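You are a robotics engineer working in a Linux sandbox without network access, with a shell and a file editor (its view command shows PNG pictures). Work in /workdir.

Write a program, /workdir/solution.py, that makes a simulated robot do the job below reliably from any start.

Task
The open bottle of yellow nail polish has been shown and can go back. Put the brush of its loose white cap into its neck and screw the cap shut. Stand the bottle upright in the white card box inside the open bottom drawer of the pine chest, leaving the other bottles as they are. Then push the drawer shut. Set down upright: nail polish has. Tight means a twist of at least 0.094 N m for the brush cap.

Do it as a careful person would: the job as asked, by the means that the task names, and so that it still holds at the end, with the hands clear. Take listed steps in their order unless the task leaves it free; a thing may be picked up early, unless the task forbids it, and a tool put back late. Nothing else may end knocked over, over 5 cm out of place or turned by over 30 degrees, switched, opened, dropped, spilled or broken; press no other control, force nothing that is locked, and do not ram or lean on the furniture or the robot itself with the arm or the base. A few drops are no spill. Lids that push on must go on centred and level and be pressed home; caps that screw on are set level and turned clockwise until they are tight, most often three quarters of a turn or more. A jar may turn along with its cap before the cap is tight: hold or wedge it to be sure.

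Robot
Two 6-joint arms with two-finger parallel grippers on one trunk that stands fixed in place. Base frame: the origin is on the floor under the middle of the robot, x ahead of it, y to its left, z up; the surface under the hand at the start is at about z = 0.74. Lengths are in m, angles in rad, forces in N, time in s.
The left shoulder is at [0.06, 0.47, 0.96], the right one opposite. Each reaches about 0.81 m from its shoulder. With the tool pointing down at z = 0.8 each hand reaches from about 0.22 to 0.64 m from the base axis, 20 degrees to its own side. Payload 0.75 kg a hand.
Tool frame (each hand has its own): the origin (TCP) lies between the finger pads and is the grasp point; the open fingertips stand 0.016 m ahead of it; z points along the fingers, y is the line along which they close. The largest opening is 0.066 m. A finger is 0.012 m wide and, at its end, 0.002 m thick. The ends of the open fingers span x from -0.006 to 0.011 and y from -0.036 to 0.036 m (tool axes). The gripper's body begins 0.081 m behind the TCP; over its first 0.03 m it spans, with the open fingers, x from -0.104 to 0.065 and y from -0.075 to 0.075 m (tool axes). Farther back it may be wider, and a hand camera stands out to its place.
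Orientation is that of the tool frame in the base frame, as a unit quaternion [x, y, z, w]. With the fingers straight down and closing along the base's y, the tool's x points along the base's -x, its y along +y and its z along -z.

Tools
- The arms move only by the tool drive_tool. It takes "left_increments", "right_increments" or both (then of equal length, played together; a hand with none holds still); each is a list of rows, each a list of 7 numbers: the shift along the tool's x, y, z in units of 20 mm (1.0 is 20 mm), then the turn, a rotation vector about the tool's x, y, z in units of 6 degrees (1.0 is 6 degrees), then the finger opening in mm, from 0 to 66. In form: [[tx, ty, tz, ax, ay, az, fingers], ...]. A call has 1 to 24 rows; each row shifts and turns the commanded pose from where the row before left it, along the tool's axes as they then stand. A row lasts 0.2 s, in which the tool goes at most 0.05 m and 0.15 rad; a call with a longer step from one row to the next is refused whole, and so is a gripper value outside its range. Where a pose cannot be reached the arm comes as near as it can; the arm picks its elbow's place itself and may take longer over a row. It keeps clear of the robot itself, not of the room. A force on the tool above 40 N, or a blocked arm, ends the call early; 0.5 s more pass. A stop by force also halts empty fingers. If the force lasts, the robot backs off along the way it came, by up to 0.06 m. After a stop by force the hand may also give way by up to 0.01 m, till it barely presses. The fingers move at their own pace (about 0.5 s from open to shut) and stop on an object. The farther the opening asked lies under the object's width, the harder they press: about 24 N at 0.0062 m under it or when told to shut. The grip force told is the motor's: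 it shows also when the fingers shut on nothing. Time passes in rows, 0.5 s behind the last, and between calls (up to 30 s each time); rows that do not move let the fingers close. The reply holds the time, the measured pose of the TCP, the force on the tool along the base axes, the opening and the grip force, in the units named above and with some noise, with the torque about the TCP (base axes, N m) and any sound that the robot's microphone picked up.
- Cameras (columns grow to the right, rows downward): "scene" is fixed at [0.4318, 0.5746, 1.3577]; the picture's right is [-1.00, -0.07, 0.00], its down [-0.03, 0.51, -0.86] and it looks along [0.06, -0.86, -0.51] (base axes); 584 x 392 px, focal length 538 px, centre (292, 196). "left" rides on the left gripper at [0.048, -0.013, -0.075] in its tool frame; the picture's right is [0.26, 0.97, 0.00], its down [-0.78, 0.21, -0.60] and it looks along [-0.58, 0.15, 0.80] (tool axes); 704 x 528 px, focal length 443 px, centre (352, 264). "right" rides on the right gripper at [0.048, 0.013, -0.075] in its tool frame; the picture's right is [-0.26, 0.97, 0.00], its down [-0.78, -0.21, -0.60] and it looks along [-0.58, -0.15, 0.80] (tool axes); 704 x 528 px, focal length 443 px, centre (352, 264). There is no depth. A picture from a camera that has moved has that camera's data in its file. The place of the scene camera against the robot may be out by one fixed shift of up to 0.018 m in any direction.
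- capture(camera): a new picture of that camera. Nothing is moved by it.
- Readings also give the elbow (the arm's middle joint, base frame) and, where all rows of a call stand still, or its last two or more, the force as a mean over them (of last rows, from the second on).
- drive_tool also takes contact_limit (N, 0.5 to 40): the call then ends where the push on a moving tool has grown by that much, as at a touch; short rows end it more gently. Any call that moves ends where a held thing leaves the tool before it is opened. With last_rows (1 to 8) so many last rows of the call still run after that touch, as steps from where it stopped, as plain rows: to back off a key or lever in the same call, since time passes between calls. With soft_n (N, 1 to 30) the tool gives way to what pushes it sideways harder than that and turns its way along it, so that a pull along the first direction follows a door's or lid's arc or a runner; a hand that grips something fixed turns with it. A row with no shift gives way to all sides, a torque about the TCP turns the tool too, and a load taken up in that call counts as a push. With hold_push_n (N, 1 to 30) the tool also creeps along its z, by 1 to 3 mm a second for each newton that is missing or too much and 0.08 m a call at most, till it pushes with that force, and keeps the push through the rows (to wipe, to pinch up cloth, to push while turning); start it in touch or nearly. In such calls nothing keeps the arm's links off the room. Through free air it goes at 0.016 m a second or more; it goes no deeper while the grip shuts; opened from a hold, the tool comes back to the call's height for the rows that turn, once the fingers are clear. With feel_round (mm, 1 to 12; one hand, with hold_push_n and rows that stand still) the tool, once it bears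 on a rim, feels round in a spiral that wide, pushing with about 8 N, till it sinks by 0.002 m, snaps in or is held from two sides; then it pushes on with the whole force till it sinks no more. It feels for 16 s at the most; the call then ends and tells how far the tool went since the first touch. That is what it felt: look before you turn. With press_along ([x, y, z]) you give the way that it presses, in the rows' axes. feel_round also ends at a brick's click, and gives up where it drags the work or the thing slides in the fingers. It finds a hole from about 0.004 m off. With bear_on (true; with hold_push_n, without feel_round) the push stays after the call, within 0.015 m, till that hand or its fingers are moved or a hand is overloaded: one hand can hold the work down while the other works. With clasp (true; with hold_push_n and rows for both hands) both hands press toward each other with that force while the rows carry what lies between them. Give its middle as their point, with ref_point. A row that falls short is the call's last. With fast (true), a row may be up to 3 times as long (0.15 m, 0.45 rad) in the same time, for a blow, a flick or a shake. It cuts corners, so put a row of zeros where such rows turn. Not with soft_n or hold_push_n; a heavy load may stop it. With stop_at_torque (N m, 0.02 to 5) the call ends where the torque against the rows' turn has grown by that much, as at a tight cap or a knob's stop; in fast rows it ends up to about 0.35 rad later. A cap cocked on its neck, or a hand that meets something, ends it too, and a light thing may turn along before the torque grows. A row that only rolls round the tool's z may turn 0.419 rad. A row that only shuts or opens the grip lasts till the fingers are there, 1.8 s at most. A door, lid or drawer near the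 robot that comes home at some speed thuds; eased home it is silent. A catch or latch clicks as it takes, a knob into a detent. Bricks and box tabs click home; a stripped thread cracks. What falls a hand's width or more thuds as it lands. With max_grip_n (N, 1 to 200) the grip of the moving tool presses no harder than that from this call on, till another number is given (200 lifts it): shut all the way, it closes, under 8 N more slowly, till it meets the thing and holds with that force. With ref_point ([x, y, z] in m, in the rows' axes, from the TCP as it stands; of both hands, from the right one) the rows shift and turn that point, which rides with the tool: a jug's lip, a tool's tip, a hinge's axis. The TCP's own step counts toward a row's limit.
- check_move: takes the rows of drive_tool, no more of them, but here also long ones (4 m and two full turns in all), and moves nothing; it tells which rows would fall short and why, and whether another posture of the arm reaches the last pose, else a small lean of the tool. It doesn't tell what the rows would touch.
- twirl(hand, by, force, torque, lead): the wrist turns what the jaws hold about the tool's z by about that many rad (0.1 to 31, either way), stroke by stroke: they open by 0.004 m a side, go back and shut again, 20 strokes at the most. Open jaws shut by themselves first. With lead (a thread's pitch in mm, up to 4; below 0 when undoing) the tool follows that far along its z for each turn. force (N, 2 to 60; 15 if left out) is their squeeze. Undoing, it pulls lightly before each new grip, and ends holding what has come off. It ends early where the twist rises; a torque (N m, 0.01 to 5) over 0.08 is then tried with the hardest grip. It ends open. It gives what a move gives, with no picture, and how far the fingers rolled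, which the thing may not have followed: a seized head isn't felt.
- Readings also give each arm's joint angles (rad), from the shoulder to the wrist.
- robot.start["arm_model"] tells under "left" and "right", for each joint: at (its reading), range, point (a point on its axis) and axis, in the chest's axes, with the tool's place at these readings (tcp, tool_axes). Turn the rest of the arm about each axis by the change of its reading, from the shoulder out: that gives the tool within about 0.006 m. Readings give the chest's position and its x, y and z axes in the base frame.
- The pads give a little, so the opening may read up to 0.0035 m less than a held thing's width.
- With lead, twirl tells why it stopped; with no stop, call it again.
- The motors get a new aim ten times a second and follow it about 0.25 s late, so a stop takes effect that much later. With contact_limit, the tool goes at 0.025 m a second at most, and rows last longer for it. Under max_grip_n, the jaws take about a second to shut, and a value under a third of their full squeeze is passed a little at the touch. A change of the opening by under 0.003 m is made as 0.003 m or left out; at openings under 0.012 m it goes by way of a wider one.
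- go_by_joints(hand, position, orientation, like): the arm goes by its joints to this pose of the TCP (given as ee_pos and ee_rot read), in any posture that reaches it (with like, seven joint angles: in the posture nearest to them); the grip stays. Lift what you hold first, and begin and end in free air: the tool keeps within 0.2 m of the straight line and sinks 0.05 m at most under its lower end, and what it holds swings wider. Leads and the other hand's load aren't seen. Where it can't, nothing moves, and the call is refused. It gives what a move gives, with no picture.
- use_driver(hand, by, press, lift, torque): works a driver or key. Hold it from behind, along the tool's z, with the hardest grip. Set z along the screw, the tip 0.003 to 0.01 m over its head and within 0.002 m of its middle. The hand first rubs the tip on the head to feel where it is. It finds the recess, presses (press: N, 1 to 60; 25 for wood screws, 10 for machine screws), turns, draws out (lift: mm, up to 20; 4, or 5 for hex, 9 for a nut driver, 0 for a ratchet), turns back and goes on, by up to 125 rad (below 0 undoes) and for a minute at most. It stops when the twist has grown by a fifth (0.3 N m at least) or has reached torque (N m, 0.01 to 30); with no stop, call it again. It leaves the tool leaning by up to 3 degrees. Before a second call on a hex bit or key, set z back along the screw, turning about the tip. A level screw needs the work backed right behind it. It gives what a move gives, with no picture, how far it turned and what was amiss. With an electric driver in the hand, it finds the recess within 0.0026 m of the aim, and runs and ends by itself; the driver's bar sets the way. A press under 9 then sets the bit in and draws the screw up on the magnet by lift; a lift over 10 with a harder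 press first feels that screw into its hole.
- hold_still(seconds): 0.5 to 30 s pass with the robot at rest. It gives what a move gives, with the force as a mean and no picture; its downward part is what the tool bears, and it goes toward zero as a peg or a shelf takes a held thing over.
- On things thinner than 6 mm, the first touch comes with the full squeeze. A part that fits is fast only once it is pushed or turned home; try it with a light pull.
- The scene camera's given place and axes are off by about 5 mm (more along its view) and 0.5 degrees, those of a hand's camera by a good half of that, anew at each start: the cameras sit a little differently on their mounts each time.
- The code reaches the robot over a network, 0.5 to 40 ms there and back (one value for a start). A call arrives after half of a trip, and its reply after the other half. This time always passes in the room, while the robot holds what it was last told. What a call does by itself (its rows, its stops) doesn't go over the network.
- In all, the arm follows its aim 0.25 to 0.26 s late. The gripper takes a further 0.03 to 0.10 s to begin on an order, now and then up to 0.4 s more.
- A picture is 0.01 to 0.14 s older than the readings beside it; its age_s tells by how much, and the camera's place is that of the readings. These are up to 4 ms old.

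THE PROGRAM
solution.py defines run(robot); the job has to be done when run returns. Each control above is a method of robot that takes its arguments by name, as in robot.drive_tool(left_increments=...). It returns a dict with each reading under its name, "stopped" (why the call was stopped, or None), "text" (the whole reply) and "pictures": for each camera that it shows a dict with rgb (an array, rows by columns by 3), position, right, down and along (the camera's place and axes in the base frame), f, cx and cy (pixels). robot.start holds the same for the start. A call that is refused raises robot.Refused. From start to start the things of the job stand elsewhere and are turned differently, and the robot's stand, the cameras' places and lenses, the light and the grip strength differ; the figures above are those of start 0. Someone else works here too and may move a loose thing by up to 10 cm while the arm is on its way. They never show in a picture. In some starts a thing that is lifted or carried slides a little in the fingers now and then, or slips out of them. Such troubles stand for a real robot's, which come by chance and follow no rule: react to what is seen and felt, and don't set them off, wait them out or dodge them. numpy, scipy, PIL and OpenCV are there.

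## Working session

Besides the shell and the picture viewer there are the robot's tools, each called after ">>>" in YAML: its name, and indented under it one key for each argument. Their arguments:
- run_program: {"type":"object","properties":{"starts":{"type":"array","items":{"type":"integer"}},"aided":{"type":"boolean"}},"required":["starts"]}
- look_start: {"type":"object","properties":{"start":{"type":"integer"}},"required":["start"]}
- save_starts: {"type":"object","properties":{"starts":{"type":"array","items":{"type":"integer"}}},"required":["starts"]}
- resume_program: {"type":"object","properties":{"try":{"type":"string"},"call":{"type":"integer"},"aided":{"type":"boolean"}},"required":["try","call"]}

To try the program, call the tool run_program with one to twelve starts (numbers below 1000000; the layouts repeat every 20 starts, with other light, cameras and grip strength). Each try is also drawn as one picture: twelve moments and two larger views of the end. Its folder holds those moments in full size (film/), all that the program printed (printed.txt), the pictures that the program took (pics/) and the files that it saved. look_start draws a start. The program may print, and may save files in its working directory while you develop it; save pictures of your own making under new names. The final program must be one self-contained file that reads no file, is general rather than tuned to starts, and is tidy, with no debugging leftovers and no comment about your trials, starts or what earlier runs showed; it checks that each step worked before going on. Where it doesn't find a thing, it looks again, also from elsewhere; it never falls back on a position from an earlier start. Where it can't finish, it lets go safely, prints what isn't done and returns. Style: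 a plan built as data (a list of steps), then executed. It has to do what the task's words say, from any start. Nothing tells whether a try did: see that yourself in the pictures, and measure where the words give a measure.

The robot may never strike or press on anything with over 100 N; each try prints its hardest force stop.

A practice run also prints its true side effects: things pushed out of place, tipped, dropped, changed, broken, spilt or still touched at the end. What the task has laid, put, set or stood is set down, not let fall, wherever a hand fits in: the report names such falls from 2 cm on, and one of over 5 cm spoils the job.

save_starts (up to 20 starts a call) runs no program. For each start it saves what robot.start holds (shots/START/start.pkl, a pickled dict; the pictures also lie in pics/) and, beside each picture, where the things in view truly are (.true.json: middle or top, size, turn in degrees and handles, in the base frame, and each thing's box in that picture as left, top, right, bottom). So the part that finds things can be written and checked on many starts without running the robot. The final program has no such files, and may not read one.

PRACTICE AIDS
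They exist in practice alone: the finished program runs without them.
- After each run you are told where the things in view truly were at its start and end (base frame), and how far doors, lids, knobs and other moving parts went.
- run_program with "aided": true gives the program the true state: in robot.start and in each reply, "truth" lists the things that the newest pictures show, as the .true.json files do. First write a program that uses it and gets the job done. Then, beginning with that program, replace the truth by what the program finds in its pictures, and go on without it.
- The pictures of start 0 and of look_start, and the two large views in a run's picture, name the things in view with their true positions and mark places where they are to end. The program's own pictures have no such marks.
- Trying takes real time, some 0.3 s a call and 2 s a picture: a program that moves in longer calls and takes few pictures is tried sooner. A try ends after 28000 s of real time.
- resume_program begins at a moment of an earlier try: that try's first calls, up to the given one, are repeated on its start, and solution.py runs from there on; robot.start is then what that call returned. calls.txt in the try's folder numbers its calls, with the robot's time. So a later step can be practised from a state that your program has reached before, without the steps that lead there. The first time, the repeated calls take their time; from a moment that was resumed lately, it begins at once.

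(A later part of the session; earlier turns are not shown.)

```bash
cd /workdir && ls && cat mk.sh && wc -l p*.py dev.py && cat p0_head.py
```

```text
M.pkl
b1.py
b2.py
c4.py
c5.py
c6.py
chk.py
crops.py
dev.py
e.py
ed.py
f1.py
f2.py
f3.py
f4.py
f5.py
f6.py
f7.py
f8.py
k1.py
kin.py
lc.sh
lg.sh
mk.sh
mont.py
off.py
old
p0_head.py
p1_vision.py
p2_things.py
p3_arm.py
p4_skills.py
p5_steps.py
pics
ref.pkl
runs
sh.py
shape.pkl
shots
show.py
shr.py
solution.py
start0
summ.py
t1.py
t2.py
t3.py
t4.py
v
x1.py
x2.py
x3.py
#!/bin/bash
# mk.sh [final | RUN CALL]
cd /workdir; cat p0_head.py p1_vision.py p2_things.py p3_arm.py p4_skills.py p5_steps.py > solution.py
if [ "$1" != final ]; then cat dev.py >> solution.py; if [ -n "$2" ]; then echo "RESUME='$*'.split()" >> solution.py; else echo "RESUME=None" >> solution.py; fi; fi
python -c "import ast;ast.parse(open('solution.py').read())"
python chk.py
  103 p0_head.py
  140 p1_vision.py
  168 p2_things.py
  257 p3_arm.py
  310 p4_skills.py
  468 p5_steps.py
   84 dev.py
 1530 total
"""Cap the yellow nail polish, put it in the card box of the open drawer and shut the drawer.

Lengths are in mm and angles in rad, in the base frame as each arm reads it.
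"""
import itertools
from collections import Counter, namedtuple
from contextlib import suppress

import cv2
import numpy as np
from scipy import ndimage
from scipy.spatial.transform import Rotation

UP = np.array([0.0, 0.0, 1.0])
TABLE = 740.0

Pose = namedtuple("Pose", "at axes")


class Trouble(Exception):
    """A step did not work out."""


def check(condition, trouble):
    if not condition:
        raise Trouble(trouble)


# ---------------------------------------------------------------- geometry

def unit(vector):
    vector = np.asarray(vector, float)
    return vector / np.linalg.norm(vector, axis=-1, keepdims=True)


def turn(vector):
    return Rotation.from_rotvec(vector).as_matrix()


def rotvec(matrix):
    return Rotation.from_matrix(matrix).as_rotvec()


def upright(at, yaw=0.0):
    return Pose(np.array(at, float), turn(UP * yaw))


def down(yaw, pitch=0.0):
    """Tool axes with the fingers down; the side away from the camera faces `yaw`, and `pitch` tips the fingers that way."""
    return turn(UP * yaw) @ turn([0, -pitch, 0]) @ np.diag([-1.0, 1.0, -1.0])


def place(pose, points):
    return pose.at + np.asarray(points, float) @ pose.axes.T


def local(pose, points):
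    return (np.asarray(points, float) - pose.at) @ pose.axes


def compose(pose, inner):
    return Pose(place(pose, inner.at), pose.axes @ inner.axes)


def relative(pose, other):
    return Pose(local(pose, other.at), pose.axes.T @ other.axes)


def difference(pose, other):
    return np.r_[pose.at - other.at, rotvec(pose.axes @ other.axes.T)]


def righting(pose):
    """The least turn that makes a thing upright."""
    axis = np.cross(pose.axes[:, 2], UP)
    return turn(axis / np.sinc(np.radians(lean(pose)) / np.pi))


def heading(vector):
    return float(np.arctan2(vector[1], vector[0]))


def lean(pose):
    """Degrees by which a thing is off upright."""
    return float(np.degrees(np.arccos(np.clip(pose.axes[2, 2], -1, 1))))


def wrap(angle, period=2 * np.pi):
    return (angle + period / 2) % period - period / 2


def ring(radius, z, power=2.0, count=48):
    """A circle, or with a higher power a rounded square."""
    angle = np.linspace(0, 2 * np.pi, count, endpoint=False)
    flat = np.c_[np.cos(angle), np.sin(angle)]
    flat /= (np.abs(flat) ** power).sum(1, keepdims=True) ** (1 / power)
    return np.c_[radius * flat, np.full(count, z)]


def block(*spans):
    return np.array(list(itertools.product(*spans)), float)
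```

```bash
cd /workdir && cat p5_steps.py
```

```text
# ---------------------------------------------------------------- the steps

def get_ready(job):
    """Park the hands, and find from their own fingertips where their cameras sit."""
    for arm in job.arms:
        arm.fingers(WIDE_OPEN)
        for aside in 0, -50, 50:
            arm.glide(Pose(PARK[arm.hand].at + [aside, 0, 0], PARK[arm.hand].axes), pace=40)
            view = arm.look()
            fit = refine(view, fingertips_outline(arm.width), view.tool, [9, 9, 9, 1e-5, 1e-5, 1e-5], (30, 20, 10, 5, 3, 2))
            if fit.score > 0.6:
                break
        arm.lens = Pose(local(sure(fit, "fingertip"), view.camera.at), arm.lens.axes)


def find_drawer(job):
    """Two looks at the drawer's front tell its place, and the skew of the right hand."""
    arm = job.right
    for viewpoint in ((340, -430, 1120), 1.2), ((390, -330, 1100), 1.57, -0.2), ((330, -260, 1100), 0.0, -0.1):
        fit = find_front(look_from(job, arm, *viewpoint))
        if fit.score > 0.88:
            break
    job.front, looks = arm.level(sure(fit, "drawer", 0.8)), []
    for along in -130, 20:
        view = look_from(job, arm, place(job.front, [-70, along, 140]), 1.57)
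        job.front = arm.level(sure(spot_front(view, job.front), "drawer", 0.8))
        looks.append((arm.tool.at, job.front.at - arm.tool.at))
    (first, seen_first), (second, seen_second) = looks
    job.front = arm.correct(turn(UP * wrap(heading(second - first) - heading(seen_first - seen_second))), job.front)


def survey_box(job):
    """Gives the view in which the card box was found."""
    for x, y in (55, -70), (65, -40), (45, -100):
        view = look_from(job, job.right, place(job.front, [x, y, 115]), 1.57, -0.05)
        view.screen(place(job.front, FRONT))
        fit = on_table(view, find_box(view, job.front), BOX_RIM)
        if fit.score > 0.7:
            break
    job.box = sure(fit, "card box", 0.6)
    return view


def find_berth(job):
    view = survey_box(job)
    job.berth, length = free_place(view, job.box)
    check(length > 45, "there is no free place in the card box")


def find_things(job):
    """Find the bottle on the table, and its cap unless that is in a hand."""
    viewpoints = [(job.right, (300, -170, 1050), 1.57, -0.2), (job.right, (270, -120, 1020), 0.6, -0.1),
                  (job.right, (330, -90, 1000), 2.6, -0.1), (job.right, (300, -330, 1060), 1.57, -0.3),
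                  (job.right, (290, -40, 1000), 1.57, -0.1), (job.left, (300, 220, 1030), -1.57, -0.2)]
    withdraw(job)
    cap = bottle = fallen_cap = fallen_bottle = NOTHING
    for arm, *viewpoint in viewpoints:
        view = look_from(job, arm, *viewpoint)
        bottle = best([bottle, find_bottle(view, job.front)])
        cap = Fit(job.cap, 1.0) if job.held else best([cap, find_cap(view, job.front)])
        if cap.score > 0.9 and bottle.score > 0.65:
            break
        fallen_bottle = best([fallen_bottle, find_fallen_bottle(view, job.front)])
        if fallen_bottle.score > 0.8:
            break
        if bottle.score > 0.65:
            fallen_cap = best([fallen_cap, find_fallen_cap(view, job.front, bottle.pose)])
    if fallen_bottle.score > 0.68 and cap.score < 0.9:
        job.cap, job.capped, job.fallen = fallen_bottle.pose, True, True
    else:
        job.fallen = fallen_cap.score > cap.score
        job.cap, job.bottle = sure(best([cap, fallen_cap]), "cap", 0.7), sure(bottle, "bottle")
        job.capped = not job.held and not job.fallen and np.hypot(*(job.cap.at - job.bottle.at)[:2]) < 19


def pick_up_fallen(job):
    """The left hand takes what has fallen over. If it has no room or reach for that, the thing is first moved into the open."""
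    def merit(arm, flip, tilt):
        tool = fallen_grasp(job, arm, flip, tilt)
        clear = min(room(job, tool, CAP_OPENING, others), 590 - arm.distance(tool.at), 12)
        return clear - (arm is job.right) - (flip != 0) - 8 * abs(tilt)

    others = [] if job.capped else [job.bottle]
    if merit(job.left, 0, 0) < 8:
        grasp = max(itertools.product(job.arms, (0, np.pi), (0, 0.3, -0.3, 0.55)), key=lambda grasp: merit(*grasp))
        grip_fallen(job, *grasp)
        middle = place(job.cap, [0, 0, -40])
        way = open_place(job, np.array([*OFFER[:2], middle[2]]), job.arms, others) - middle
        put_aside(grasp[0], way)
        job.cap = Pose(job.cap.at + way, job.cap.axes)
    grip_fallen(job, job.left, 0, 0)
    job.stood, job.aloft = job.left.tool.at, True
    rise(job.left)


def hand_over_fallen(job):
    """The left hand turns on its side, which brings the thing upright, and the right hand takes it by the cap."""
    bottle, job.bottle = job.bottle, upright(OFFER - UP * (SHUT_HEIGHT if job.capped else SIDE_GRIP + SKIRT_LENGTH - 5), SIDE)
    turn_sideways(job)
    job.left.move(beside(job, 0), across=4, along=4, degrees=2)
    job.right.fingers(CAP_OPENING)
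    job.right.glide(Pose(place(upright(OFFER, 2.3), [-20, 0, 90]), down(2.3)))
    for slack in 55, 15, 10:
        job.cap = upright(OFFER)
        see_cap(job, job.right.look(), slack, 20, 0.2)
        if lean(job.cap) < 2 and np.linalg.norm(job.cap.at - OFFER) < 10:
            break
        tool, right = job.left.tool, righting(job.cap)
        job.left.move(Pose(OFFER + right @ (tool.at - job.cap.at), right @ tool.axes), across=2, along=3, degrees=1)
        job.cap = upright(OFFER)
    grip_cap(job, job.right, 2.3, depth=CAP_GRIP if job.capped else -2)
    job.fallen, job.aloft = False, job.capped
    if not job.capped:
        job.bottle = bottle
        job.left.fingers(WIDE_OPEN)
        park(job.left)


def fetch_bottle(job):
    """Choose the hand for the cap. If the bottle is too far for it, the other hand brings the bottle nearer."""
    if not job.held:
        job.worker = min(job.arms, key=lambda arm: (arm.distance(job.cap.at) > 595, arm.distance(job.bottle.at) > REACH, arm is job.left))
    helper = job.left if job.worker is job.right else job.right
    if job.worker.distance(job.bottle.at) > REACH:
        move_bottle(job, helper, open_place(job, job.bottle.at, job.arms, [] if job.held else [job.cap]))
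    park(helper)


def pick_up_cap(job):
    arm = job.worker
    yaw = free_yaw(job, arm, job.cap.at - UP * CAP_GRIP, CAP_OPENING, [job.bottle])
    arm.fingers(CAP_OPENING)
    hover(arm, job.cap.at, yaw)
    see_cap(job, arm.look(), 40, 15, 0.1)
    check(lean(job.cap) < 15, "the cap leans")
    job.cap = arm.level(job.cap)
    grip_cap(job, arm, yaw, standing=True)
    rise(arm)
    see_held_cap(job, arm.look())


def insert_brush(job):
    arm = job.worker
    hover(arm, job.bottle.at, free_yaw(job, arm, job.bottle.at + UP * (LOOSE_HEIGHT - CAP_GRIP), CAP_OPENING))
    see_on_table(job, arm, 40)
    arm.move(carry_cap(job, arm, job.bottle.at + UP * (NECK_HEIGHT + CAP_LENGTH + 12)), across=2, along=3, degrees=1.5)
    see_on_table(job, arm, 12)
    for length in CAP_LENGTH, STEM_LENGTH:
        for _ in range(4):
            if over_rim(job, length)[2] > -1.2:
                line_up(job, arm, length, arm.slant(job.bottle.at + UP * NECK_HEIGHT), 0.7)
                arm.dip(over_rim(job, length)[2].clip(0) + 4.5)
                see_both(job, arm)
                print('  gate dipped', length, over_rim(job, length))
        check(over_rim(job, length)[2] < -1.2, "the brush catches on the neck")


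def seat_cap(job):
    """Hold the cap right over the neck and let it slide onto the thread. If it lodges higher up, take it again."""
    arm = job.worker
    if not job.held:
        arm = job.right if job.right.distance(job.bottle.at) < REACH else job.left
        park(job.left if arm is job.right else job.right)
        arm.fingers(CAP_OPENING)
        hover(arm, job.bottle.at, free_yaw(job, arm, job.cap.at - UP * CAP_GRIP, CAP_OPENING))
        see_on_table(job, arm, 40)
    for _ in range(5):
        if job.held:
            line_up(job, arm, SKIRT_LENGTH, -UP, 0.5)
            print('  gate drop', over_rim(job, SKIRT_LENGTH))
            release(job, arm, CAP_OPENING)
            job.capped = True
            see_on_table(job, arm, 6)
        cap = relative(job.bottle, job.cap)
        if cap.at[2] < LOOSE_HEIGHT + 2.5 and lean(cap) < 4.5:
            return
        print('Lodged', cap.at, lean(cap))
        grip_cap(job, arm, arm.yaw)
        see_both(job, arm)
    raise Trouble("the cap does not settle on the thread")


def make_room(job):
    """Move the bottle to where the right hand can turn all round it."""
    arm = job.right if job.right.distance(job.bottle.at) < REACH else job.left
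    if not is_open(job, job.bottle.at):
        move_bottle(job, arm, open_place(job, job.bottle.at, {arm, job.right}))
    park(job.left)


def screw_down(job):
    """Turn the cap under a light press, stroke by stroke, until the thread has drawn it well down."""
    arm, press = job.right, -UP * 8
    yaw = arm.bearing(job.cap.at) + 2.8
    if np.hypot(*(arm.tool.at - job.cap.at)[:2]) > 8 or arm.tool.at[2] > HOVER - 10:
        arm.fingers(CAP_OPENING)
        hover(arm, job.cap.at, yaw)
        see_on_table(job, arm, 40)
    for _ in range(4):
        grip_cap(job, arm, yaw)
        arm.send([arm.pushing(arm.q, press * part) for part in (0.5, 1, 1)])
        arm.roll(arm.q, 5.6, press)
        arm.send([arm.pushing(arm.q, press * part) for part in (0.5, 0, 0)])
        view = arm.look()
        see_held_cap(job, view)
        if see_capped_bottle(job, arm, view) < LOOSE_HEIGHT - 0.9:
            return
        release(job, arm, CAP_OPENING)
    raise Trouble("the cap does not screw down")


def hold_out(job):
    """Lift the bottle by its cap and offer it, upright and square, to the left hand."""
    arm = job.right
    if job.left.opening == 0:
        job.left.fingers(WIDE_OPEN)
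    park(job.left)
    if not job.aloft:
        job.stood = arm.tool.at
        arm.move(raised(arm.tool, 15), pace=4, across=5, along=4, degrees=2)
        view = arm.look()
        see_held_cap(job, view)
        job.capped = False
        check(see_capped_bottle(job, arm, view, 16) < LOOSE_HEIGHT + 2, "the bottle has not come up with the cap")
        job.capped = job.aloft = True
        rise(arm)
    for _ in range(3):
        spin = wrap(2.3 - arm.yaw)
        spin -= wrap(heading(job.bottle.axes[:, 0]) + spin - SIDE, np.pi / 2)
        arm.move(carry_cap(job, arm, OFFER, spin), pace=25, across=3, along=4, degrees=1)
        view = arm.look()
        see_held_cap(job, view)
        see_capped_bottle(job, arm, view)
        if lean(job.cap) < 2.5 and abs(wrap(heading(job.bottle.axes[:, 0]) - SIDE, np.pi / 2)) < 0.1:
            return


def hold_body(job):
    """The left hand takes the bottle's body from the side. It learns its skew from where the right hand has the bottle."""
    def sight(slack, deep, tilt):
        guesses = leanings(upright(job.bottle.at, SIDE), tilt)
        return spot(arm.beyond_fingers(arm.look()), body_outline, guesses, slack, deep, tilt)

    arm = job.left
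    arm.fingers(WIDE_OPEN)
    turn_sideways(job)
    for aside in 0, 35, -35:
        arm.move(beside(job, 100, 25, aside), across=4, along=4, degrees=2)
        fit = sight(65, 20, 0.1)
        if fit.score > 0.7:
            break
    seen, wrist = sure(fit, "bottle"), place(arm.tool, [0, 0, -170])
    job.bottle = arm.correct(turn(np.cross(unit(seen.at - wrist), unit(job.bottle.at - wrist))), seen)
    for distance, above in (70, 15), (30, 0):
        arm.move(beside(job, distance, above), across=3, along=3, degrees=1.5)
        job.bottle = arm.level(sure(sight(14, 12, 0.06), "bottle"))
    arm.move(beside(job, 0), across=0.8, degrees=1)
    arm.fingers(0)
    if not 23 < arm.width < 27:
        arm.fingers(WIDE_OPEN)
        raise Trouble("the left fingers have not closed on the bottle's sides")


def tighten(job):
    """Turn on until the twist stays well above the wrist's own friction: then the cap is tight, and the fingers slip on it."""
    arm, stride = job.right, 0.12
    for _ in range(3):
        release(job, arm, CAP_OPENING)
        q, idle, twists = arm.roll(arm.q, -2.9 - arm.q[5]), [], []
        for _ in range(5):
            q = arm.roll(q, stride)
            idle.append(arm.twist)
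        see_cap(job, arm.look(), 8)
        grip_cap(job, arm, arm.yaw)
        q = arm.q
        while q[5] < 2.9:
            q = arm.roll(q, stride)
            twists.append(arm.twist - np.mean(idle))
            if any(len(twists) >= count and np.median(twists[-count:]) > least for count, least in ((3, 0.14), (9, 0.1))):
                return
    raise Trouble("the cap does not get tight")


def take_back(job):
    """Grip the cap afresh, turned as the box needs it and leaning out for reach, and let the left hand go."""
    arm = job.right
    release(job, arm, CAP_OPENING)
    see_cap(job, arm.look(), 8)
    grip_cap(job, arm, np.pi, -0.1)
    job.left.fingers(WIDE_OPEN)
    park(job.left)
    for _ in range(2):
        view = arm.look()
        see_held_cap(job, view)
        if see_capped_bottle(job, arm, view) < LOOSE_HEIGHT - 0.9:
            return
    raise Trouble("the cap is not shut")


def stand_in_box(job):
    def over(height):
        return carry_cap(job, arm, place(job.box, job.berth) + UP * (SHUT_HEIGHT + height), wrap(np.pi - arm.yaw))

    arm = job.right
    rise(arm, over(160).at[2])
    arm.glide(over(160), pace=20)
    view = arm.look()
    see_held_cap(job, view)
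    arm.beyond_fingers(view).screen(place(job.cap, GLASS - UP * SHUT_HEIGHT))
    fit = on_table(view, spot_box(view, job.box), BOX_RIM)
    if fit.score < 0.5 or np.linalg.norm(fit.pose.at - job.box.at) > 12:
        survey_box(job)
        arm.glide(over(160), pace=20)
    for height in 45, 10:
        arm.move(over(height), pace=height / 3, across=2, along=2.5, degrees=1.2)
        see_held_cap(job, arm.look())
    arm.glide(over(-2), pace=2)
    release(job, arm, 30)
    job.aloft = False


def check_berth(job):
    arm, foot = job.right, place(job.box, job.berth)
    for height in 50, 90:
        job.cap = upright(foot + UP * SHUT_HEIGHT)
        arm.glide(Pose(job.cap.at + UP * height, arm.tool.axes), pace=5)
        fit = spot(arm.look(), cap_outline, [job.cap], 12, 8, 0.08, 1e-4)
        if fit.score > 0.6 and lean(fit.pose) < 6 and all(abs((fit.pose.at - job.cap.at) @ job.box.axes) < [15, 20, 8]):
            return rise(arm, FRONT_TOP + 70)
    raise Trouble("the bottle does not stand in the box")


def shut_drawer(job):
    """Push slowly on the front beside the knob, until the drawer holds the hand up."""
    arm, way = job.right, job.front.axes[:, 0]
    axes, start = down(heading(way), 1.4), place(job.front, [-45, -65, -45])
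    park(arm)
    arm.fingers(0)
    arm.swing(arm.solve(Pose(np.array([PARK["right"].at[0] + 50, start[1], FRONT_TOP + 75]), axes), like=(0.6, 0.6, 2.5, 0.8, -1.4, 0)))
    arm.move(Pose(start, axes), across=3, along=3, degrees=2)
    with suppress(Stopped):
        for stretch in np.arange(0, 360, 0.5).reshape(-1, 24):
            path = [arm.chain.inverse(Pose(start + way * along, arm.skew.T @ axes), arm.q)[0] for along in stretch]
            arm.send([q + arm.lead_for(np.sign(path[-1] - path[0])) for q in path], contact_limit=5 if stretch[0] > 50 else 40)
    job.front = Pose(job.front.at + way * max(0, local(job.front, place(arm.tool, [0, 0, 16]))[0]), job.front.axes)
    park(arm)
    arm.fingers(WIDE_OPEN)
    for viewpoint, pitch in ((-260, -20, 90), 0.65), ((-280, -10, 60), 0.8):
        if is_flush(look_from(job, arm, place(job.front, viewpoint), 0, pitch), job.front):
            return
    raise Trouble("the drawer's front is not flush with the chest")


def clear_hands(job):
    for arm in job.arms:
        park(arm)
        arm.fingers(WIDE_OPEN)


# ---------------------------------------------------------------- the plan

def always(job):
    return True


def never(job):
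    return False


def right_has_bottle(job):
    return job.aloft and job.right.grips


def left_has_bottle(job):
    return job.aloft and job.left.grips


def fallen(job):
    return job.fallen


def uncapped(job):
    return not job.capped


def cap_stands_apart(job):
    return not job.capped and not job.held


def bottle_stands(job):
    return not job.aloft


def left_is_free(job):
    return not left_has_bottle(job)


# After a setback the work is taken up again at the last step, up to the failed one, that can start from how things are.
Step = namedtuple("Step", "name act needed can_restart")
PLAN = [
    Step("get the hands ready", get_ready, always, always),
    Step("find the drawer", find_drawer, always, always),
    Step("find a place in the card box", find_berth, always, always),
    Step("find the bottle and its cap", find_things, always, always),
    Step("pick up what has fallen over", pick_up_fallen, fallen, never),
    Step("bring it upright", hand_over_fallen, fallen, never),
    Step("bring the bottle within reach", fetch_bottle, uncapped, never),
    Step("pick up the cap", pick_up_cap, cap_stands_apart, never),
    Step("put the brush into the neck", insert_brush, uncapped, never),
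    Step("set the cap on the neck", seat_cap, bottle_stands, never),
    Step("make room around the bottle", make_room, bottle_stands, never),
    Step("screw the cap down", screw_down, bottle_stands, never),
    Step("lift the bottle", hold_out, left_is_free, right_has_bottle),
    Step("hold the bottle with the left hand", hold_body, left_is_free, never),
    Step("tighten the cap", tighten, always, left_has_bottle),
    Step("take the bottle back", take_back, always, left_has_bottle),
    Step("stand the bottle in the card box", stand_in_box, always, right_has_bottle),
    Step("see that the bottle stands in the box", check_berth, always, always),
    Step("push the drawer shut", shut_drawer, always, always),
    Step("take the hands away", clear_hands, always, always),
]
SETBACKS_A_STEP = 3


def take_stock(job):
    reply = job.left.robot.hold_still(seconds=0.5)
    for arm in job.arms:
        arm.read(reply)
        arm.adrift, arm.lead = True, arm.LEAD.copy()
    if not job.worker.grips:
        job.held = None


def give_up(job, steps):
    print("Not done: " + "; ".join(step.name for step in steps if step.needed(job)))
    for _ in range(2):
        try:
            withdraw(job)
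            set_down(job, job.worker)
            return clear_hands(job)
        except Trouble as trouble:
            print(f"Could not let go: {trouble}")
            take_stock(job)


def execute(job, index=0):
    setbacks = Counter()
    while index < len(PLAN):
        step = PLAN[index]
        try:
            if step.needed(job):
                step.act(job)
            index += 1
        except Trouble as trouble:
            print(f"Could not {step.name}: {trouble}")
            take_stock(job)
            setbacks[step.name] += 1
            if setbacks[step.name] > SETBACKS_A_STEP:
                return give_up(job, PLAN[index:])
            while not PLAN[index].can_restart(job):
                index -= 1
    print("The bottle is shut tight and stands in the card box, and the drawer is shut.")


def run(robot):
    execute(Job(robot))
```

```bash
cd /workdir && cat p3_arm.py
```

```text
# ---------------------------------------------------------------- the arms

JOINTS = [0, 1, 3, 4, 5, 6]
SHOULDER, ROLL = np.eye(6)[[1, 5]]
GRIP_FORCE, WIDE_OPEN = 24, 66.0
LEAST_BEND = 0.72                           # at a straighter elbow the joints' friction reads as a great force


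class Stopped(Trouble):
    """The robot ended a move early."""


class Chain:
    """Kinematics of one arm."""

    def __init__(self, start, hand):
        model, origin = start["arm_model"][hand], np.array(start["chest position"]) * 1000
        self.rest, self.axes = np.array(model["at"])[JOINTS], unit(np.array(model["axis"])[JOINTS])
        self.points = np.array(model["point"])[JOINTS] * 1000 + origin
        self.low, self.high = np.array(model["range"])[JOINTS].T
        self.tool = Pose(np.array(model["tcp"]) * 1000 + origin, Rotation.from_matrix(np.transpose(model["tool_axes"])).as_matrix())

    def forward(self, q):
        """The tool's pose and its Jacobian."""
        link, axes, points = upright([0, 0, 0]), [], []
        for axis, point, step in zip(self.axes, self.points, turn(self.axes * (q - self.rest)[:, None])):
            axes.append(link.axes @ axis)
            points.append(place(link, point))
            link = Pose(place(link, point - step @ point), link.axes @ step)
        tool = compose(link, self.tool)
        return tool, np.vstack([np.cross(axes, tool.at - points).T, np.transpose(axes)])

    def inverse(self, goal, q):
        """The joint angles near `q` for a pose, and by how much they miss it."""
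        weight = np.array([1, 1, 1, 200, 200, 200.0])
        for _ in range(40):
            tool, jac = self.forward(q)
            miss, jac = difference(goal, tool) * weight, jac * weight[:, None]
            if abs(miss).max() < 0.01:
                break
            step = np.linalg.solve(jac.T @ jac + np.eye(6), jac.T @ miss)
            q = np.clip(q + step * min(1, 0.3 / abs(step).max()), self.low, self.high)
        return q, np.linalg.norm(miss)


class Arm:
    """One arm. A joint moves only once its command leads it enough to beat its friction; the leads are learnt and fed forward.

    `skew` turns the tool's axes as they are read into those that the pictures show.
    """

    LEAD = np.array([[-3.5, 3.5], [-32, 6], [-10, 10], [-6, 6], [-7, 4], [-5, 5]]) * 1e-3
    PLAY = np.array([2.2, 12, 6.5, 4.5, 4, 6]) * 1e-3
    RISK = np.array([0.15, 0.5, 0.25, 0.2, 0.15, 0.2]) ** 2
    STIFFNESS = np.array([150, 150, 150, 20, 20, 10]) * 1e3

    def __init__(self, robot, hand):
        self.robot, self.hand, self.chain = robot, hand, Chain(robot.start, hand)
        self.skew, self.lead, self.opening = np.eye(3), self.LEAD.copy(), WIDE_OPEN
        self.read(robot.start)
        self.aim, self.adrift, self.fell_short = self.reading, True, False
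        camera = View(robot.start["pictures"][hand]).camera
        self.lens = Pose(local(self.tool, camera.at), self.chain.tool.axes.T @ camera.axes)

    def call(self, control, **arguments):
        try:
            reply = getattr(self.robot, control)(**arguments)
        except self.robot.Refused as refusal:
            raise Trouble(f"the {self.hand} hand's move was refused: {refusal}") from None
        self.read(reply)
        self.fell_short = f"{self.hand} hand out of reach" in reply["text"]
        if reply["stopped"] or self.fell_short:
            self.aim, self.adrift = self.reading, True
        if reply["stopped"]:
            raise Stopped(reply["stopped"])

    def read(self, reply):
        at, axes, angles, width, force, torque = (np.array(reply[f"{self.hand}_{name}"]) for name in
                                                  ("ee_pos", "ee_rot", "joint angles", "grip_width", "ft_force", "torque"))
        self.reading = Pose(at * 1000, Rotation.from_quat(axes).as_matrix())
        self.q = self.chain.inverse(self.reading, angles[JOINTS])[0]
        self.width, self.force, self.twist = float(width) * 1000, force, -torque @ self.reading.axes[:, 2]

    @property
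    def tool(self):
        return Pose(self.reading.at, self.skew @ self.reading.axes)

    @property
    def yaw(self):
        return wrap(heading(self.tool.axes[:, 1]) - np.pi / 2)

    @property
    def grips(self):
        return self.opening == 0 and self.width > 10

    @property
    def sideways(self):
        return self.reading.axes[2, 2] > -0.5

    def bearing(self, at):
        return heading(at - self.chain.points[0])

    def distance(self, at):
        return np.hypot(*(at - self.chain.points[0])[:2])

    def resting(self, q):
        """The command that holds the joints at `q`."""
        return q + self.lead.mean(1)

    def pushing(self, q, force):
        """The command that holds the joints at `q` while the tool pushes with this force."""
        return self.resting(q) + self.chain.forward(q)[1][:3].T @ force / self.STIFFNESS

    def swing(self, q):
        """Go to these joint angles in one move, which also makes the commanded pose known."""
        aim = self.chain.forward(self.resting(q))[0]
        self.call("go_by_joints", hand=self.hand, position=(aim.at / 1000).tolist(), like=np.insert(q, 2, 0.0).tolist(),
                  orientation=Rotation.from_matrix(aim.axes).as_quat().tolist())
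        self.aim, self.adrift = aim, False

    def drive(self, rows, **options):
        for i in range(0, len(rows), 24):
            increments = [[*np.ravel(row).tolist(), self.opening] for row in rows[i:i + 24]]
            self.call("drive_tool", **{f"{self.hand}_increments": increments}, **options)
            if self.fell_short:
                return

    def send(self, commands, **options):
        """Command these joint angles one after another."""
        if self.adrift:
            with suppress(Trouble):
                self.swing(self.q)
        rows, aim = [], self.aim
        for q in commands:
            start, aim = aim, self.chain.forward(q)[0]
            shift, spin = local(start, aim.at), rotvec(start.axes.T @ aim.axes)
            count = int(max(np.linalg.norm(shift) / 45, np.linalg.norm(spin) / 0.145)) + 1
            rows += [np.array([shift @ turn(spin * i / count) / 20, np.degrees(spin) / 6]) / count for i in range(count)]
        self.aim = aim
        self.drive(rows, **options)
        check(np.linalg.norm(aim.at - self.reading.at) < 45, f"the {self.hand} hand does not follow")

    def fingers(self, opening):
        self.opening = float(opening)
        self.drive(np.zeros((3, 6)), max_grip_n=GRIP_FORCE)

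    def from_above(self, goal):
        """Rough joint angles for a pose with the fingers down."""
        bearing, side = self.bearing(goal.at), np.sign(self.chain.axes[0, 2])
        return np.array([side * bearing, 0.5, 1.2, 0, 1.4, side * wrap(bearing - heading(goal.axes[:, 1]) + np.pi / 2)])

    def solve(self, goal, like=None):
        """Joint angles for a pose. Where it is too far off, the fingers lean outward as little as will do."""
        bearing, axes = self.bearing(goal.at), self.skew.T @ goal.axes
        for tilt in np.arange(0, 0.6, 0.025):
            leaning = Pose(goal.at, turn(tilt * np.array([np.sin(bearing), -np.cos(bearing), 0])) @ axes)
            for seed in (self.q, self.from_above(goal)) if like is None else (np.array(like, float),):
                q, miss = self.chain.inverse(leaning, seed)
                if miss < 0.3 and q[2] > LEAST_BEND:
                    return q
        raise Trouble(f"the {self.hand} hand does not reach {np.round(goal.at)}")

    def glide(self, goal, pace=25):
        """Go along a straight line, `pace` mm a row."""
        start, q0, q1 = self.reading.at, self.q, self.solve(goal)
        count = int(max(np.linalg.norm(goal.at - start) / pace, abs(q1 - q0).max() / 0.13)) + 1
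        path = [q0]
        for part in np.arange(1, count + 1) / count:
            q = q0 + (q1 - q0) * part
            path.append(self.chain.inverse(Pose(start + (goal.at - start) * part, self.chain.forward(q)[0].axes), q)[0])
        steps = np.diff(path, axis=0)
        commands = [q + self.lead_for(step * count) for q, step in zip(path, [steps[0], *steps])]
        self.send(commands + commands[-1:] * 2 + [self.resting(q1)])
        self.learn(np.where(abs(steps[-1]) > 0.002, steps[-1], 0), 0.5 * np.clip(q1 - self.q, -self.PLAY, self.PLAY))

    def shift(self, by, pace=25):
        self.glide(Pose(self.tool.at + by, self.tool.axes), pace)

    def roll(self, q, angle, force=(0, 0, 0)):
        """Turn the wrist alone, from the joint angles `q` on; clockwise is positive."""
        path = q + np.linspace(0, angle, int(abs(angle) / 0.14) + 2)[:, None] * ROLL
        self.send([self.pushing(step, np.array(force, float)) for step in [*path, path[-1]]])
        return path[-1]

    def dip(self, depth):
        """Lower the tool by the shoulder alone. The other joints stick, so its way is a known arc."""
        q, step = self.q, SHOULDER * depth / self.distance(self.reading.at)
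        others = self.chain.inverse(self.aim, q)[0]
        path = [q + step * part + self.lead_for(step) for part in (0, 0.25, 0.5, 0.75, 1, 1, 1)] + [self.resting(q + step)]
        self.send([np.where(SHOULDER, command, others) for command in path])
        self.learn(step, 0.5 * np.clip(q + step - self.q, -self.PLAY, self.PLAY))

    def slant(self, point):
        """The way of a point that rides with the tool, for each mm of a dip."""
        shift, spin = (self.chain.forward(self.q)[1] @ SHOULDER).reshape(2, 3)
        way = shift + np.cross(spin, point - self.reading.at)
        return way / -way[2]

    def lead_for(self, step):
        return np.where(abs(step) > 0.001, self.lead[range(6), (step > 0).astype(int)], self.lead.mean(1))

    def learn(self, step, change):
        self.lead[range(6), (step > 0).astype(int)] += (step != 0) * change * (not self.fell_short)
        self.lead = np.clip(self.lead, self.LEAD - 3 * self.PLAY[:, None], self.LEAD + 3 * self.PLAY[:, None])

    def settle(self, goal, across=0.5, along=1.5, degrees=0.7, beyond=0.0, way=-UP):
        """Nudge as few joints as will do, until the tool is within these bounds of the pose.

        The bounds are for the point `beyond` the grasp point, and across and along a `way` down.
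        """
        goal, gauge = self.chain.forward(self.solve(goal))[0], np.eye(6)
        gauge[:3, 3:] = np.cross(np.eye(3), goal.axes[:, 2] * beyond).T
        gauge[:2] += np.outer(way[:2], gauge[2])
        gauge /= np.r_[across, across, along, np.radians([degrees, degrees, 3 * degrees])][:, None]
        for _ in range(10):
            miss = gauge @ difference(goal, self.reading)
            if max(np.hypot(*miss[:2]), abs(miss[2]), np.hypot(*miss[3:5]), abs(miss[5])) < 1:
                return
            q, jac, choices = self.q, gauge @ self.chain.forward(self.q)[1], []
            for used in block(*[(0, 1)] * 6)[1:]:
                step = used * np.linalg.lstsq(jac * used, miss, rcond=1e-4)[0]
                choices.append((((jac @ step - miss) ** 2).sum() / 4 + self.RISK @ used, step))
            step = min(choices, key=lambda choice: choice[0])[1]
            self.send([q + step + self.lead_for(np.sign(step))] * 3 + [self.resting(q + step)])
            if self.fell_short:
                return
            short = q + step - self.q
            harder = np.sign(step) * (0.2 * self.PLAY + np.minimum(abs(step), 0.4 * self.PLAY))
            self.learn(step, np.where(short * step > 0.7 * step ** 2, harder, 0.6 * np.clip(short, -self.PLAY, self.PLAY)))

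    def move(self, goal, pace=10, **bounds):
        if np.linalg.norm(goal.at - self.tool.at) > 6 or abs(self.solve(goal) - self.q).max() > 0.05:
            self.glide(goal, pace)
        self.settle(goal, **bounds)

    def look(self):
        self.call("hold_still", seconds=0.5)
        view = View(self.robot.capture(camera=self.hand)["pictures"][self.hand])
        view.tool = Pose(self.tool.at, self.skew @ view.camera.axes @ self.lens.axes.T)
        view.camera = compose(view.tool, self.lens)
        return view

    def beyond_fingers(self, view):
        for cloud in finger_clouds(self.width):
            view.screen(place(view.tool, cloud))
        return view

    def correct(self, rotation, pose):
        """Add to the skew; gives a pose that has just been seen as it is then."""
        self.skew = rotation @ self.skew
        return Pose(self.tool.at + rotation @ (pose.at - self.tool.at), rotation @ pose.axes)

    def level(self, pose):
        """Learn the skew from a thing that stands upright."""
        return self.correct(righting(pose), pose)
```

```bash
cd /workdir && cat p4_skills.py
```

```text
# ---------------------------------------------------------------- seeing and handling

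CAP_GRIP = 10.0                             # the grasp point, below the cap's top
BODY_GRIP, SIDE_GRIP = 33.0, 18.0           # the same above the bottle's foot, for a hand from above and from the side
CAP_OPENING, BODY_OPENING = 44, 52
HOVER = TABLE + 125                         # from here up the gripper's body passes over the drawer
REACH = 570                                 # from the shoulder, for a hand that holds the cap upright over the bottle
PLATE = upright([0, 0, TABLE]), (180, 800, 97)    # the robot's own base, with the margin that the arms keep from it
OFFER, SIDE = np.array([300.0, 0, 980]), 1.4      # where the left hand is offered the bottle, and the side it comes from
PARK = {"left": Pose(np.array([280.0, 310, 990]), down(0.6)), "right": Pose(np.array([300.0, -300, 1050]), down(1.57, -0.2))}


class Job:
    """The arms, and what is known of the things."""

    def __init__(self, robot):
        self.arms = self.left, self.right = Arm(robot, "left"), Arm(robot, "right")
        self.worker = self.right            # the hand that has the cap in its care
        self.front = self.box = self.berth = self.cap = self.bottle = self.stood = None
        self.held = None                    # the cap's pose in that hand, while it is there
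        self.capped = False                 # the cap is on the bottle
        self.fallen = False                 # the cap lies on its side, with the bottle if it is on that
        self.aloft = False                  # the bottle has been lifted from where it `stood`


def sure(fit, name, score=0.55):
    check(fit.score > score, f"the {name} is not seen where it should be")
    return fit.pose


def raised(pose, by):
    return Pose(pose.at + UP * by, pose.axes)


def see_cap(job, view, slack, deep=6, tilt=0.0):
    guesses = leanings(job.cap, tilt) if tilt else [job.cap]
    job.cap = sure(spot(view, cap_outline, guesses, slack, deep, 0.1, 1e-4), "cap", 0.6)
    view.screen(place(job.cap, CAP))


def see_held_cap(job, view):
    job.cap = compose(view.tool, job.held)
    see_cap(job, view, 6, 5, 0.12)
    job.held = relative(view.tool, job.cap)
    view.screen(place(job.cap, BRUSH))


def see_bottle(job, arm, view, slack, deep=5, any_turn=False, tilt=0.003):
    guesses = quarter_turns(job.bottle) if any_turn else [job.bottle]
    job.bottle = sure(spot(arm.beyond_fingers(view), bottle_outline, guesses, slack, deep, tilt), "bottle", 0.5)


def see_capped_bottle(job, arm, view, deep=5):
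    """Find the bottle under the cap that has just been seen; gives the height of the two together."""
    job.bottle = Pose(place(job.cap, [0, 0, -LOOSE_HEIGHT]), job.cap.axes)
    see_bottle(job, arm, view, 3 + deep / 2, deep, any_turn=True, tilt=0.01)
    return local(job.bottle, job.cap.at)[2]


def see_on_table(job, arm, slack):
    """Look at the bottle that stands on the table, and at its cap if that is on or in the hand. The bottle shows the true upright."""
    view, deep, wide = arm.look(), 5 + slack / 4, slack > 15
    job.bottle = upright(job.bottle.at, heading(job.bottle.axes[:, 0]))
    if arm.grips:
        see_held_cap(job, view)
    elif job.capped:
        job.cap = upright(job.bottle.at + UP * (LOOSE_HEIGHT + 3))
        see_cap(job, view, slack, deep + 3, 0.12)
        job.bottle = Pose(job.cap.at - UP * (LOOSE_HEIGHT + 3), job.bottle.axes)
        slack, deep = 10, 8
    see_bottle(job, arm, view, slack, deep, any_turn=True, tilt=0.1 if wide or not job.capped else 0.01)
    if wide or not job.capped:
        check(lean(job.bottle) < 15, "the bottle leans")
        cap = relative(job.bottle, job.cap)
        job.bottle = arm.level(job.bottle)
        if arm.grips or job.capped:
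            job.cap = compose(job.bottle, cap)


def hand_cloud(opening):
    """Points on the outside of the gripper, in the tool's frame."""
    sections = [block(xs, np.array([-1, 1]) * (opening / 2 + y), [z]) for xs, y, z in
                (((-2, 8), 2, 16), ((-9, 12), 10, -4), ((-16, 16), 19, -24), ((-21, 21), 23, -40), ((-25, 25), 26, -60))]
    parts = [block(xs, ys, (z, z - 25, z - 50)) for xs, ys, z in
             (((-26, 0, 26), range(-75, 76, 15), -79), ((-38, 38), (-30, 0, 30), -88), ((50, 66), (-21, 0, 21), -72),
              (range(-120, -40, 15), (-25, 0, 25), -95))]
    return np.vstack(sections + parts)


def gap(points, solids):
    """How far the points keep from these boxes; below 0 if they reach into one."""
    beyond = np.vstack([abs(local(pose, points)) - half for pose, half in solids])
    return (np.linalg.norm(beyond.clip(0), axis=1) + beyond.max(1).clip(max=0)).min()


def drawer_and_knob(job):
    return [(compose(job.front, upright([150, 0, -100])), (150, 170, 100)), (compose(job.front, upright([-20, 0, -56])), 21)]


def room(job, tool, opening, others=()):
    """How far a hand at this pose keeps from the drawer, the robot's base and other things that stand on the table."""
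    standing = [(upright([*thing.at[:2], TABLE]), (14, 14, CAP_LENGTH)) for thing in others]
    return gap(place(tool, hand_cloud(opening)), [*drawer_and_knob(job), PLATE, *standing])


def free_yaw(job, arm, at, opening, others=(), square_to=None, near=None):
    """The hand's turn that leaves it most room at a place, if need be with the fingers square to a thing."""
    def merit(yaw):
        askew = 0 if square_to is None else abs(wrap(yaw - heading(square_to.axes[:, 0]), np.pi / 2))
        clear = room(job, Pose(at, down(yaw)), opening, others)
        return min(clear, 30) + 5 * min(clear, 6) - abs(yaw - arm.bearing(at)) - 30 * askew
    return max((yaw for yaw in arm.bearing(at) + np.arange(-2.8, 2.81, 0.04) if near is None or abs(wrap(yaw - near)) < 0.6), key=merit)


def rise(arm, z=HOVER):
    if arm.tool.at[2] < z - 5:
        arm.shift(UP * (z - arm.tool.at[2]), pace=10)


def hover(arm, at, yaw):
    rise(arm)
    arm.glide(Pose(np.array([*at[:2], HOVER]), down(yaw)))


def park(arm):
    home = PARK[arm.hand]
    if arm.sideways:
        fingers = arm.tool.axes[:, 2]
        arm.shift(-70 * fingers, pace=15)
        arm.shift(-70 * fingers + 60 * UP)
        if arm.hand == "left":
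            arm.skew = np.eye(3)
    if arm.q[4] < 0:
        arm.swing(arm.solve(home, like=arm.from_above(home)))
    elif np.linalg.norm(arm.tool.at - home.at) > 20:
        rise(arm)
        arm.glide(home, pace=40)


def look_from(job, arm, at, yaw, pitch=0.0):
    park(job.left if arm is job.right else job.right)
    arm.glide(Pose(np.array(at, float), down(yaw, pitch)), pace=40)
    view = arm.beyond_fingers(arm.look())
    if arm.grips:
        view.screen(place(compose(view.tool, job.held), np.vstack([CAP, GLASS - UP * SHUT_HEIGHT if job.aloft else BRUSH])))
    return view


def release(job, arm, opening):
    arm.fingers(opening)
    if arm is job.worker:
        job.held = None


def carry_cap(job, arm, top, spin=0.0):
    """The tool's pose that has the held cap upright, turned by `spin`, with its top at this place."""
    axes = turn(UP * spin) @ righting(compose(arm.tool, job.held)) @ arm.tool.axes
    return Pose(top - axes @ job.held.at, axes)


def grip_cap(job, arm, yaw, pitch=0.0, depth=CAP_GRIP, standing=False):
    """Close in on the cap from above, or from around it, and grip it. A cap that stands free shows the true upright."""
    for above in [40] * int(arm.tool.at[2] > job.cap.at[2] + 20) + [0] * 4:
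        goal = Pose(place(job.cap, [0, 0, -depth]) + UP * above, down(yaw, pitch))
        arm.move(goal, **({"across": 2, "along": 4, "degrees": 1.5} if above else {}))
        see_cap(job, arm.look(), 8)
        if standing:
            check(lean(job.cap) < 6, "the cap leans")
            job.cap = arm.level(job.cap)
        miss = local(arm.tool, place(job.cap, [0, 0, -depth]))
        if np.hypot(*miss[:2]) < 0.9 and abs(miss[2]) < 2.2:
            break
    check(np.hypot(*miss[:2]) < 2.5, "the fingers do not line up with the cap")
    job.worker, job.held = arm, relative(arm.tool, job.cap)
    arm.fingers(0)
    check(15 < arm.width < 19, f"the fingers have closed to {arm.width:.1f} mm, not on the cap")


def see_both(job, arm):
    view = arm.look()
    see_held_cap(job, view)
    see_bottle(job, arm, view, 4)


def over_rim(job, length):
    """From the middle of the neck's rim to the point of the cap that is `length` below its top."""
    return place(job.cap, [0, 0, -length]) - place(job.bottle, [0, 0, NECK_HEIGHT])


def line_up(job, arm, length, way, allowed):
    """Bring that point of the held cap just over the rim, so that it goes in on this way down, unless it is in already."""
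    for _ in range(4):
        apart = over_rim(job, length)
        print('  gate', length, apart, 'miss', (apart + way * apart[2])[:2])
        if apart[2] < -1.2 or (apart[2] < 4.5 and np.linalg.norm(apart + way * apart[2]) < allowed):
            return
        top = place(job.bottle, [0, 0, NECK_HEIGHT]) - 2.5 * way + UP * length
        arm.move(carry_cap(job, arm, top), pace=4, across=0.7 * allowed, along=1.8, degrees=1, beyond=length - CAP_GRIP, way=way)
        see_both(job, arm)


def put_aside(arm, way):
    """Lift what the hand has gripped a little, and set it down again farther along the table."""
    start = arm.tool
    arm.move(raised(start, 12), pace=4, across=3, along=3, degrees=2)
    arm.glide(Pose(start.at + way + UP * 12, start.axes), pace=10)
    arm.move(Pose(start.at + way + UP * 2, start.axes), pace=4, across=3, degrees=1.5)
    arm.shift(-UP * 3, pace=2)
    arm.fingers(BODY_OPENING)
    arm.glide(raised(arm.tool, 50), pace=10)


def move_bottle(job, arm, to):
    """Take the bottle by its body and stand it at another place."""
    others = [] if job.capped or job.held else [job.cap]
    park(job.left if arm is job.right else job.right)
    arm.fingers(BODY_OPENING)
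    hover(arm, job.bottle.at, free_yaw(job, arm, job.bottle.at + UP * BODY_GRIP, BODY_OPENING, others, job.bottle))
    for slack, height in (40, 85), (8, BODY_GRIP):
        see_on_table(job, arm, slack)
        at = np.maximum(job.bottle.at, [PLATE[1][0] + 28, -np.inf, -np.inf])
        yaw = free_yaw(job, arm, at + UP * BODY_GRIP, BODY_OPENING, others, job.bottle, near=arm.yaw)
        arm.move(Pose(at + UP * height, down(yaw)), across=1.2, degrees=1.5)
    arm.fingers(0)
    check(22 < arm.width < 35, f"the fingers have closed to {arm.width:.1f} mm, not on the bottle")
    way = to - job.bottle.at
    put_aside(arm, way)
    job.bottle = Pose(job.bottle.at + way, job.bottle.axes)
    see_on_table(job, arm, 8)


def open_place(job, near, arms, others=()):
    """The nearest place on the table that these arms reach with ease and where a hand can turn all round."""
    places = [at for at in block(range(240, 350, 10), range(-130, 50, 10), [near[2]])
              if is_open(job, at, 15) and all(arm.distance(at) < REACH - 10 for arm in arms)
              and all(np.hypot(*(thing.at - at)[:2]) > 70 for thing in others)]
    check(places, "there is no open place on the table")
    return min(places, key=lambda at: np.linalg.norm(at - near))


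def is_open(job, at, spare=0):
    margins = gap([at + UP * 170], drawer_and_knob(job)) - 145, at[0] - PLATE[1][0] - 52, 130 - abs(job.right.distance(at) - 430)
    return min(margins) > spare


def fallen_grasp(job, arm, flip, tilt, back=0.0):
    """The pose for gripping the lying thing, or `back` from it. With no `flip` the cap's top is on the camera's side."""
    depth, half = (SHUT_HEIGHT - SIDE_GRIP, BODY_HALF) if job.capped else (SKIRT_LENGTH - 5, CAP_RADIUS)
    at = np.maximum(place(job.cap, [0, 0, -depth]), [-np.inf, -np.inf, TABLE + half - 2])
    yaw = arm.bearing(at) + np.clip(wrap(heading(-job.cap.axes[:, 2]) + flip - arm.bearing(at)), -2.85, 2.85)
    axes = turn([0, tilt, 0]) @ down(yaw)
    lowest = (np.vstack(finger_clouds(2 * half + 14)) @ axes[2]).min()
    return Pose(at + axes[:, 2] * ((3.5 - half - lowest) / axes[2, 2] - back), axes)


def grip_fallen(job, arm, flip, tilt):
    outline, width = (capped_outline, 2 * BODY_HALF) if job.capped else (brush_cap_outline, 2 * CAP_RADIUS)
    park(job.left if arm is job.right else job.right)
    arm.fingers(width + 14)
    rise(arm)
    for back, slack in (110, 40), (50, 12), (20, 6):
        arm.move(fallen_grasp(job, arm, flip, tilt, back), pace=back / 4, across=back / 15, along=back / 10, degrees=2)
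        guesses = [Pose(job.cap.at, turn(UP * yaw) @ job.cap.axes) for yaw in (0, -0.15, 0.15)]
        job.cap = sure(spot(arm.beyond_fingers(arm.look()), outline, guesses, slack, 3 + slack / 4, 0.06, 0.15), "fallen thing")
        axis = job.cap.axes[:, 2]
        job.cap = arm.correct(turn(np.cross(axis, unit(axis * [1, 1, 0]))), job.cap)
    arm.move(fallen_grasp(job, arm, flip, tilt), pace=4, across=1, along=1, degrees=1.5)
    arm.fingers(0)
    check(abs(arm.width - width) < 3.5, f"the fingers have closed to {arm.width:.1f} mm, not on the fallen thing")


def beside(job, distance, above=0, aside=0):
    """The left hand's pose for holding the bottle from the side, or some way from it."""
    return Pose(place(upright(job.bottle.at, SIDE), [6 + distance, aside, SIDE_GRIP + above]), down(SIDE, -np.pi / 2))


def turn_sideways(job):
    park(job.left)
    job.left.skew = np.eye(3)
    job.left.glide(beside(job, 140, 60))


def set_down(job, arm):
    """Lower whatever a hand holds onto the table, a lifted bottle where it stood before, and let go."""
    if arm.grips:
        height = BODY_GRIP if arm.width > 21 else (SHUT_HEIGHT if job.capped else CAP_LENGTH) - CAP_GRIP
        if arm.sideways or job.fallen:
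            height = 20
            park(arm)
        if job.aloft:
            rise(arm, FRONT_TOP + 80)
            arm.glide(Pose(np.array([*job.stood[:2], FRONT_TOP + 80]), down(arm.yaw)))
        arm.shift(UP * min(0, TABLE + height - arm.tool.at[2]), pace=5)
    if arm.opening == 0:
        release(job, arm, BODY_OPENING)


def withdraw(job):
    """Bring the hands back up from whatever they were at. Only a cap that is off the bottle is kept."""
    if job.left.grips and job.right.grips:
        job.left.fingers(WIDE_OPEN)
    for arm in sorted(job.arms, key=lambda arm: arm.grips):
        if job.capped or job.fallen or not (arm.grips and arm.width < 21):
            set_down(job, arm)
        if arm.sideways or job.aloft:
            park(arm)
        rise(arm)
    job.aloft = False
```

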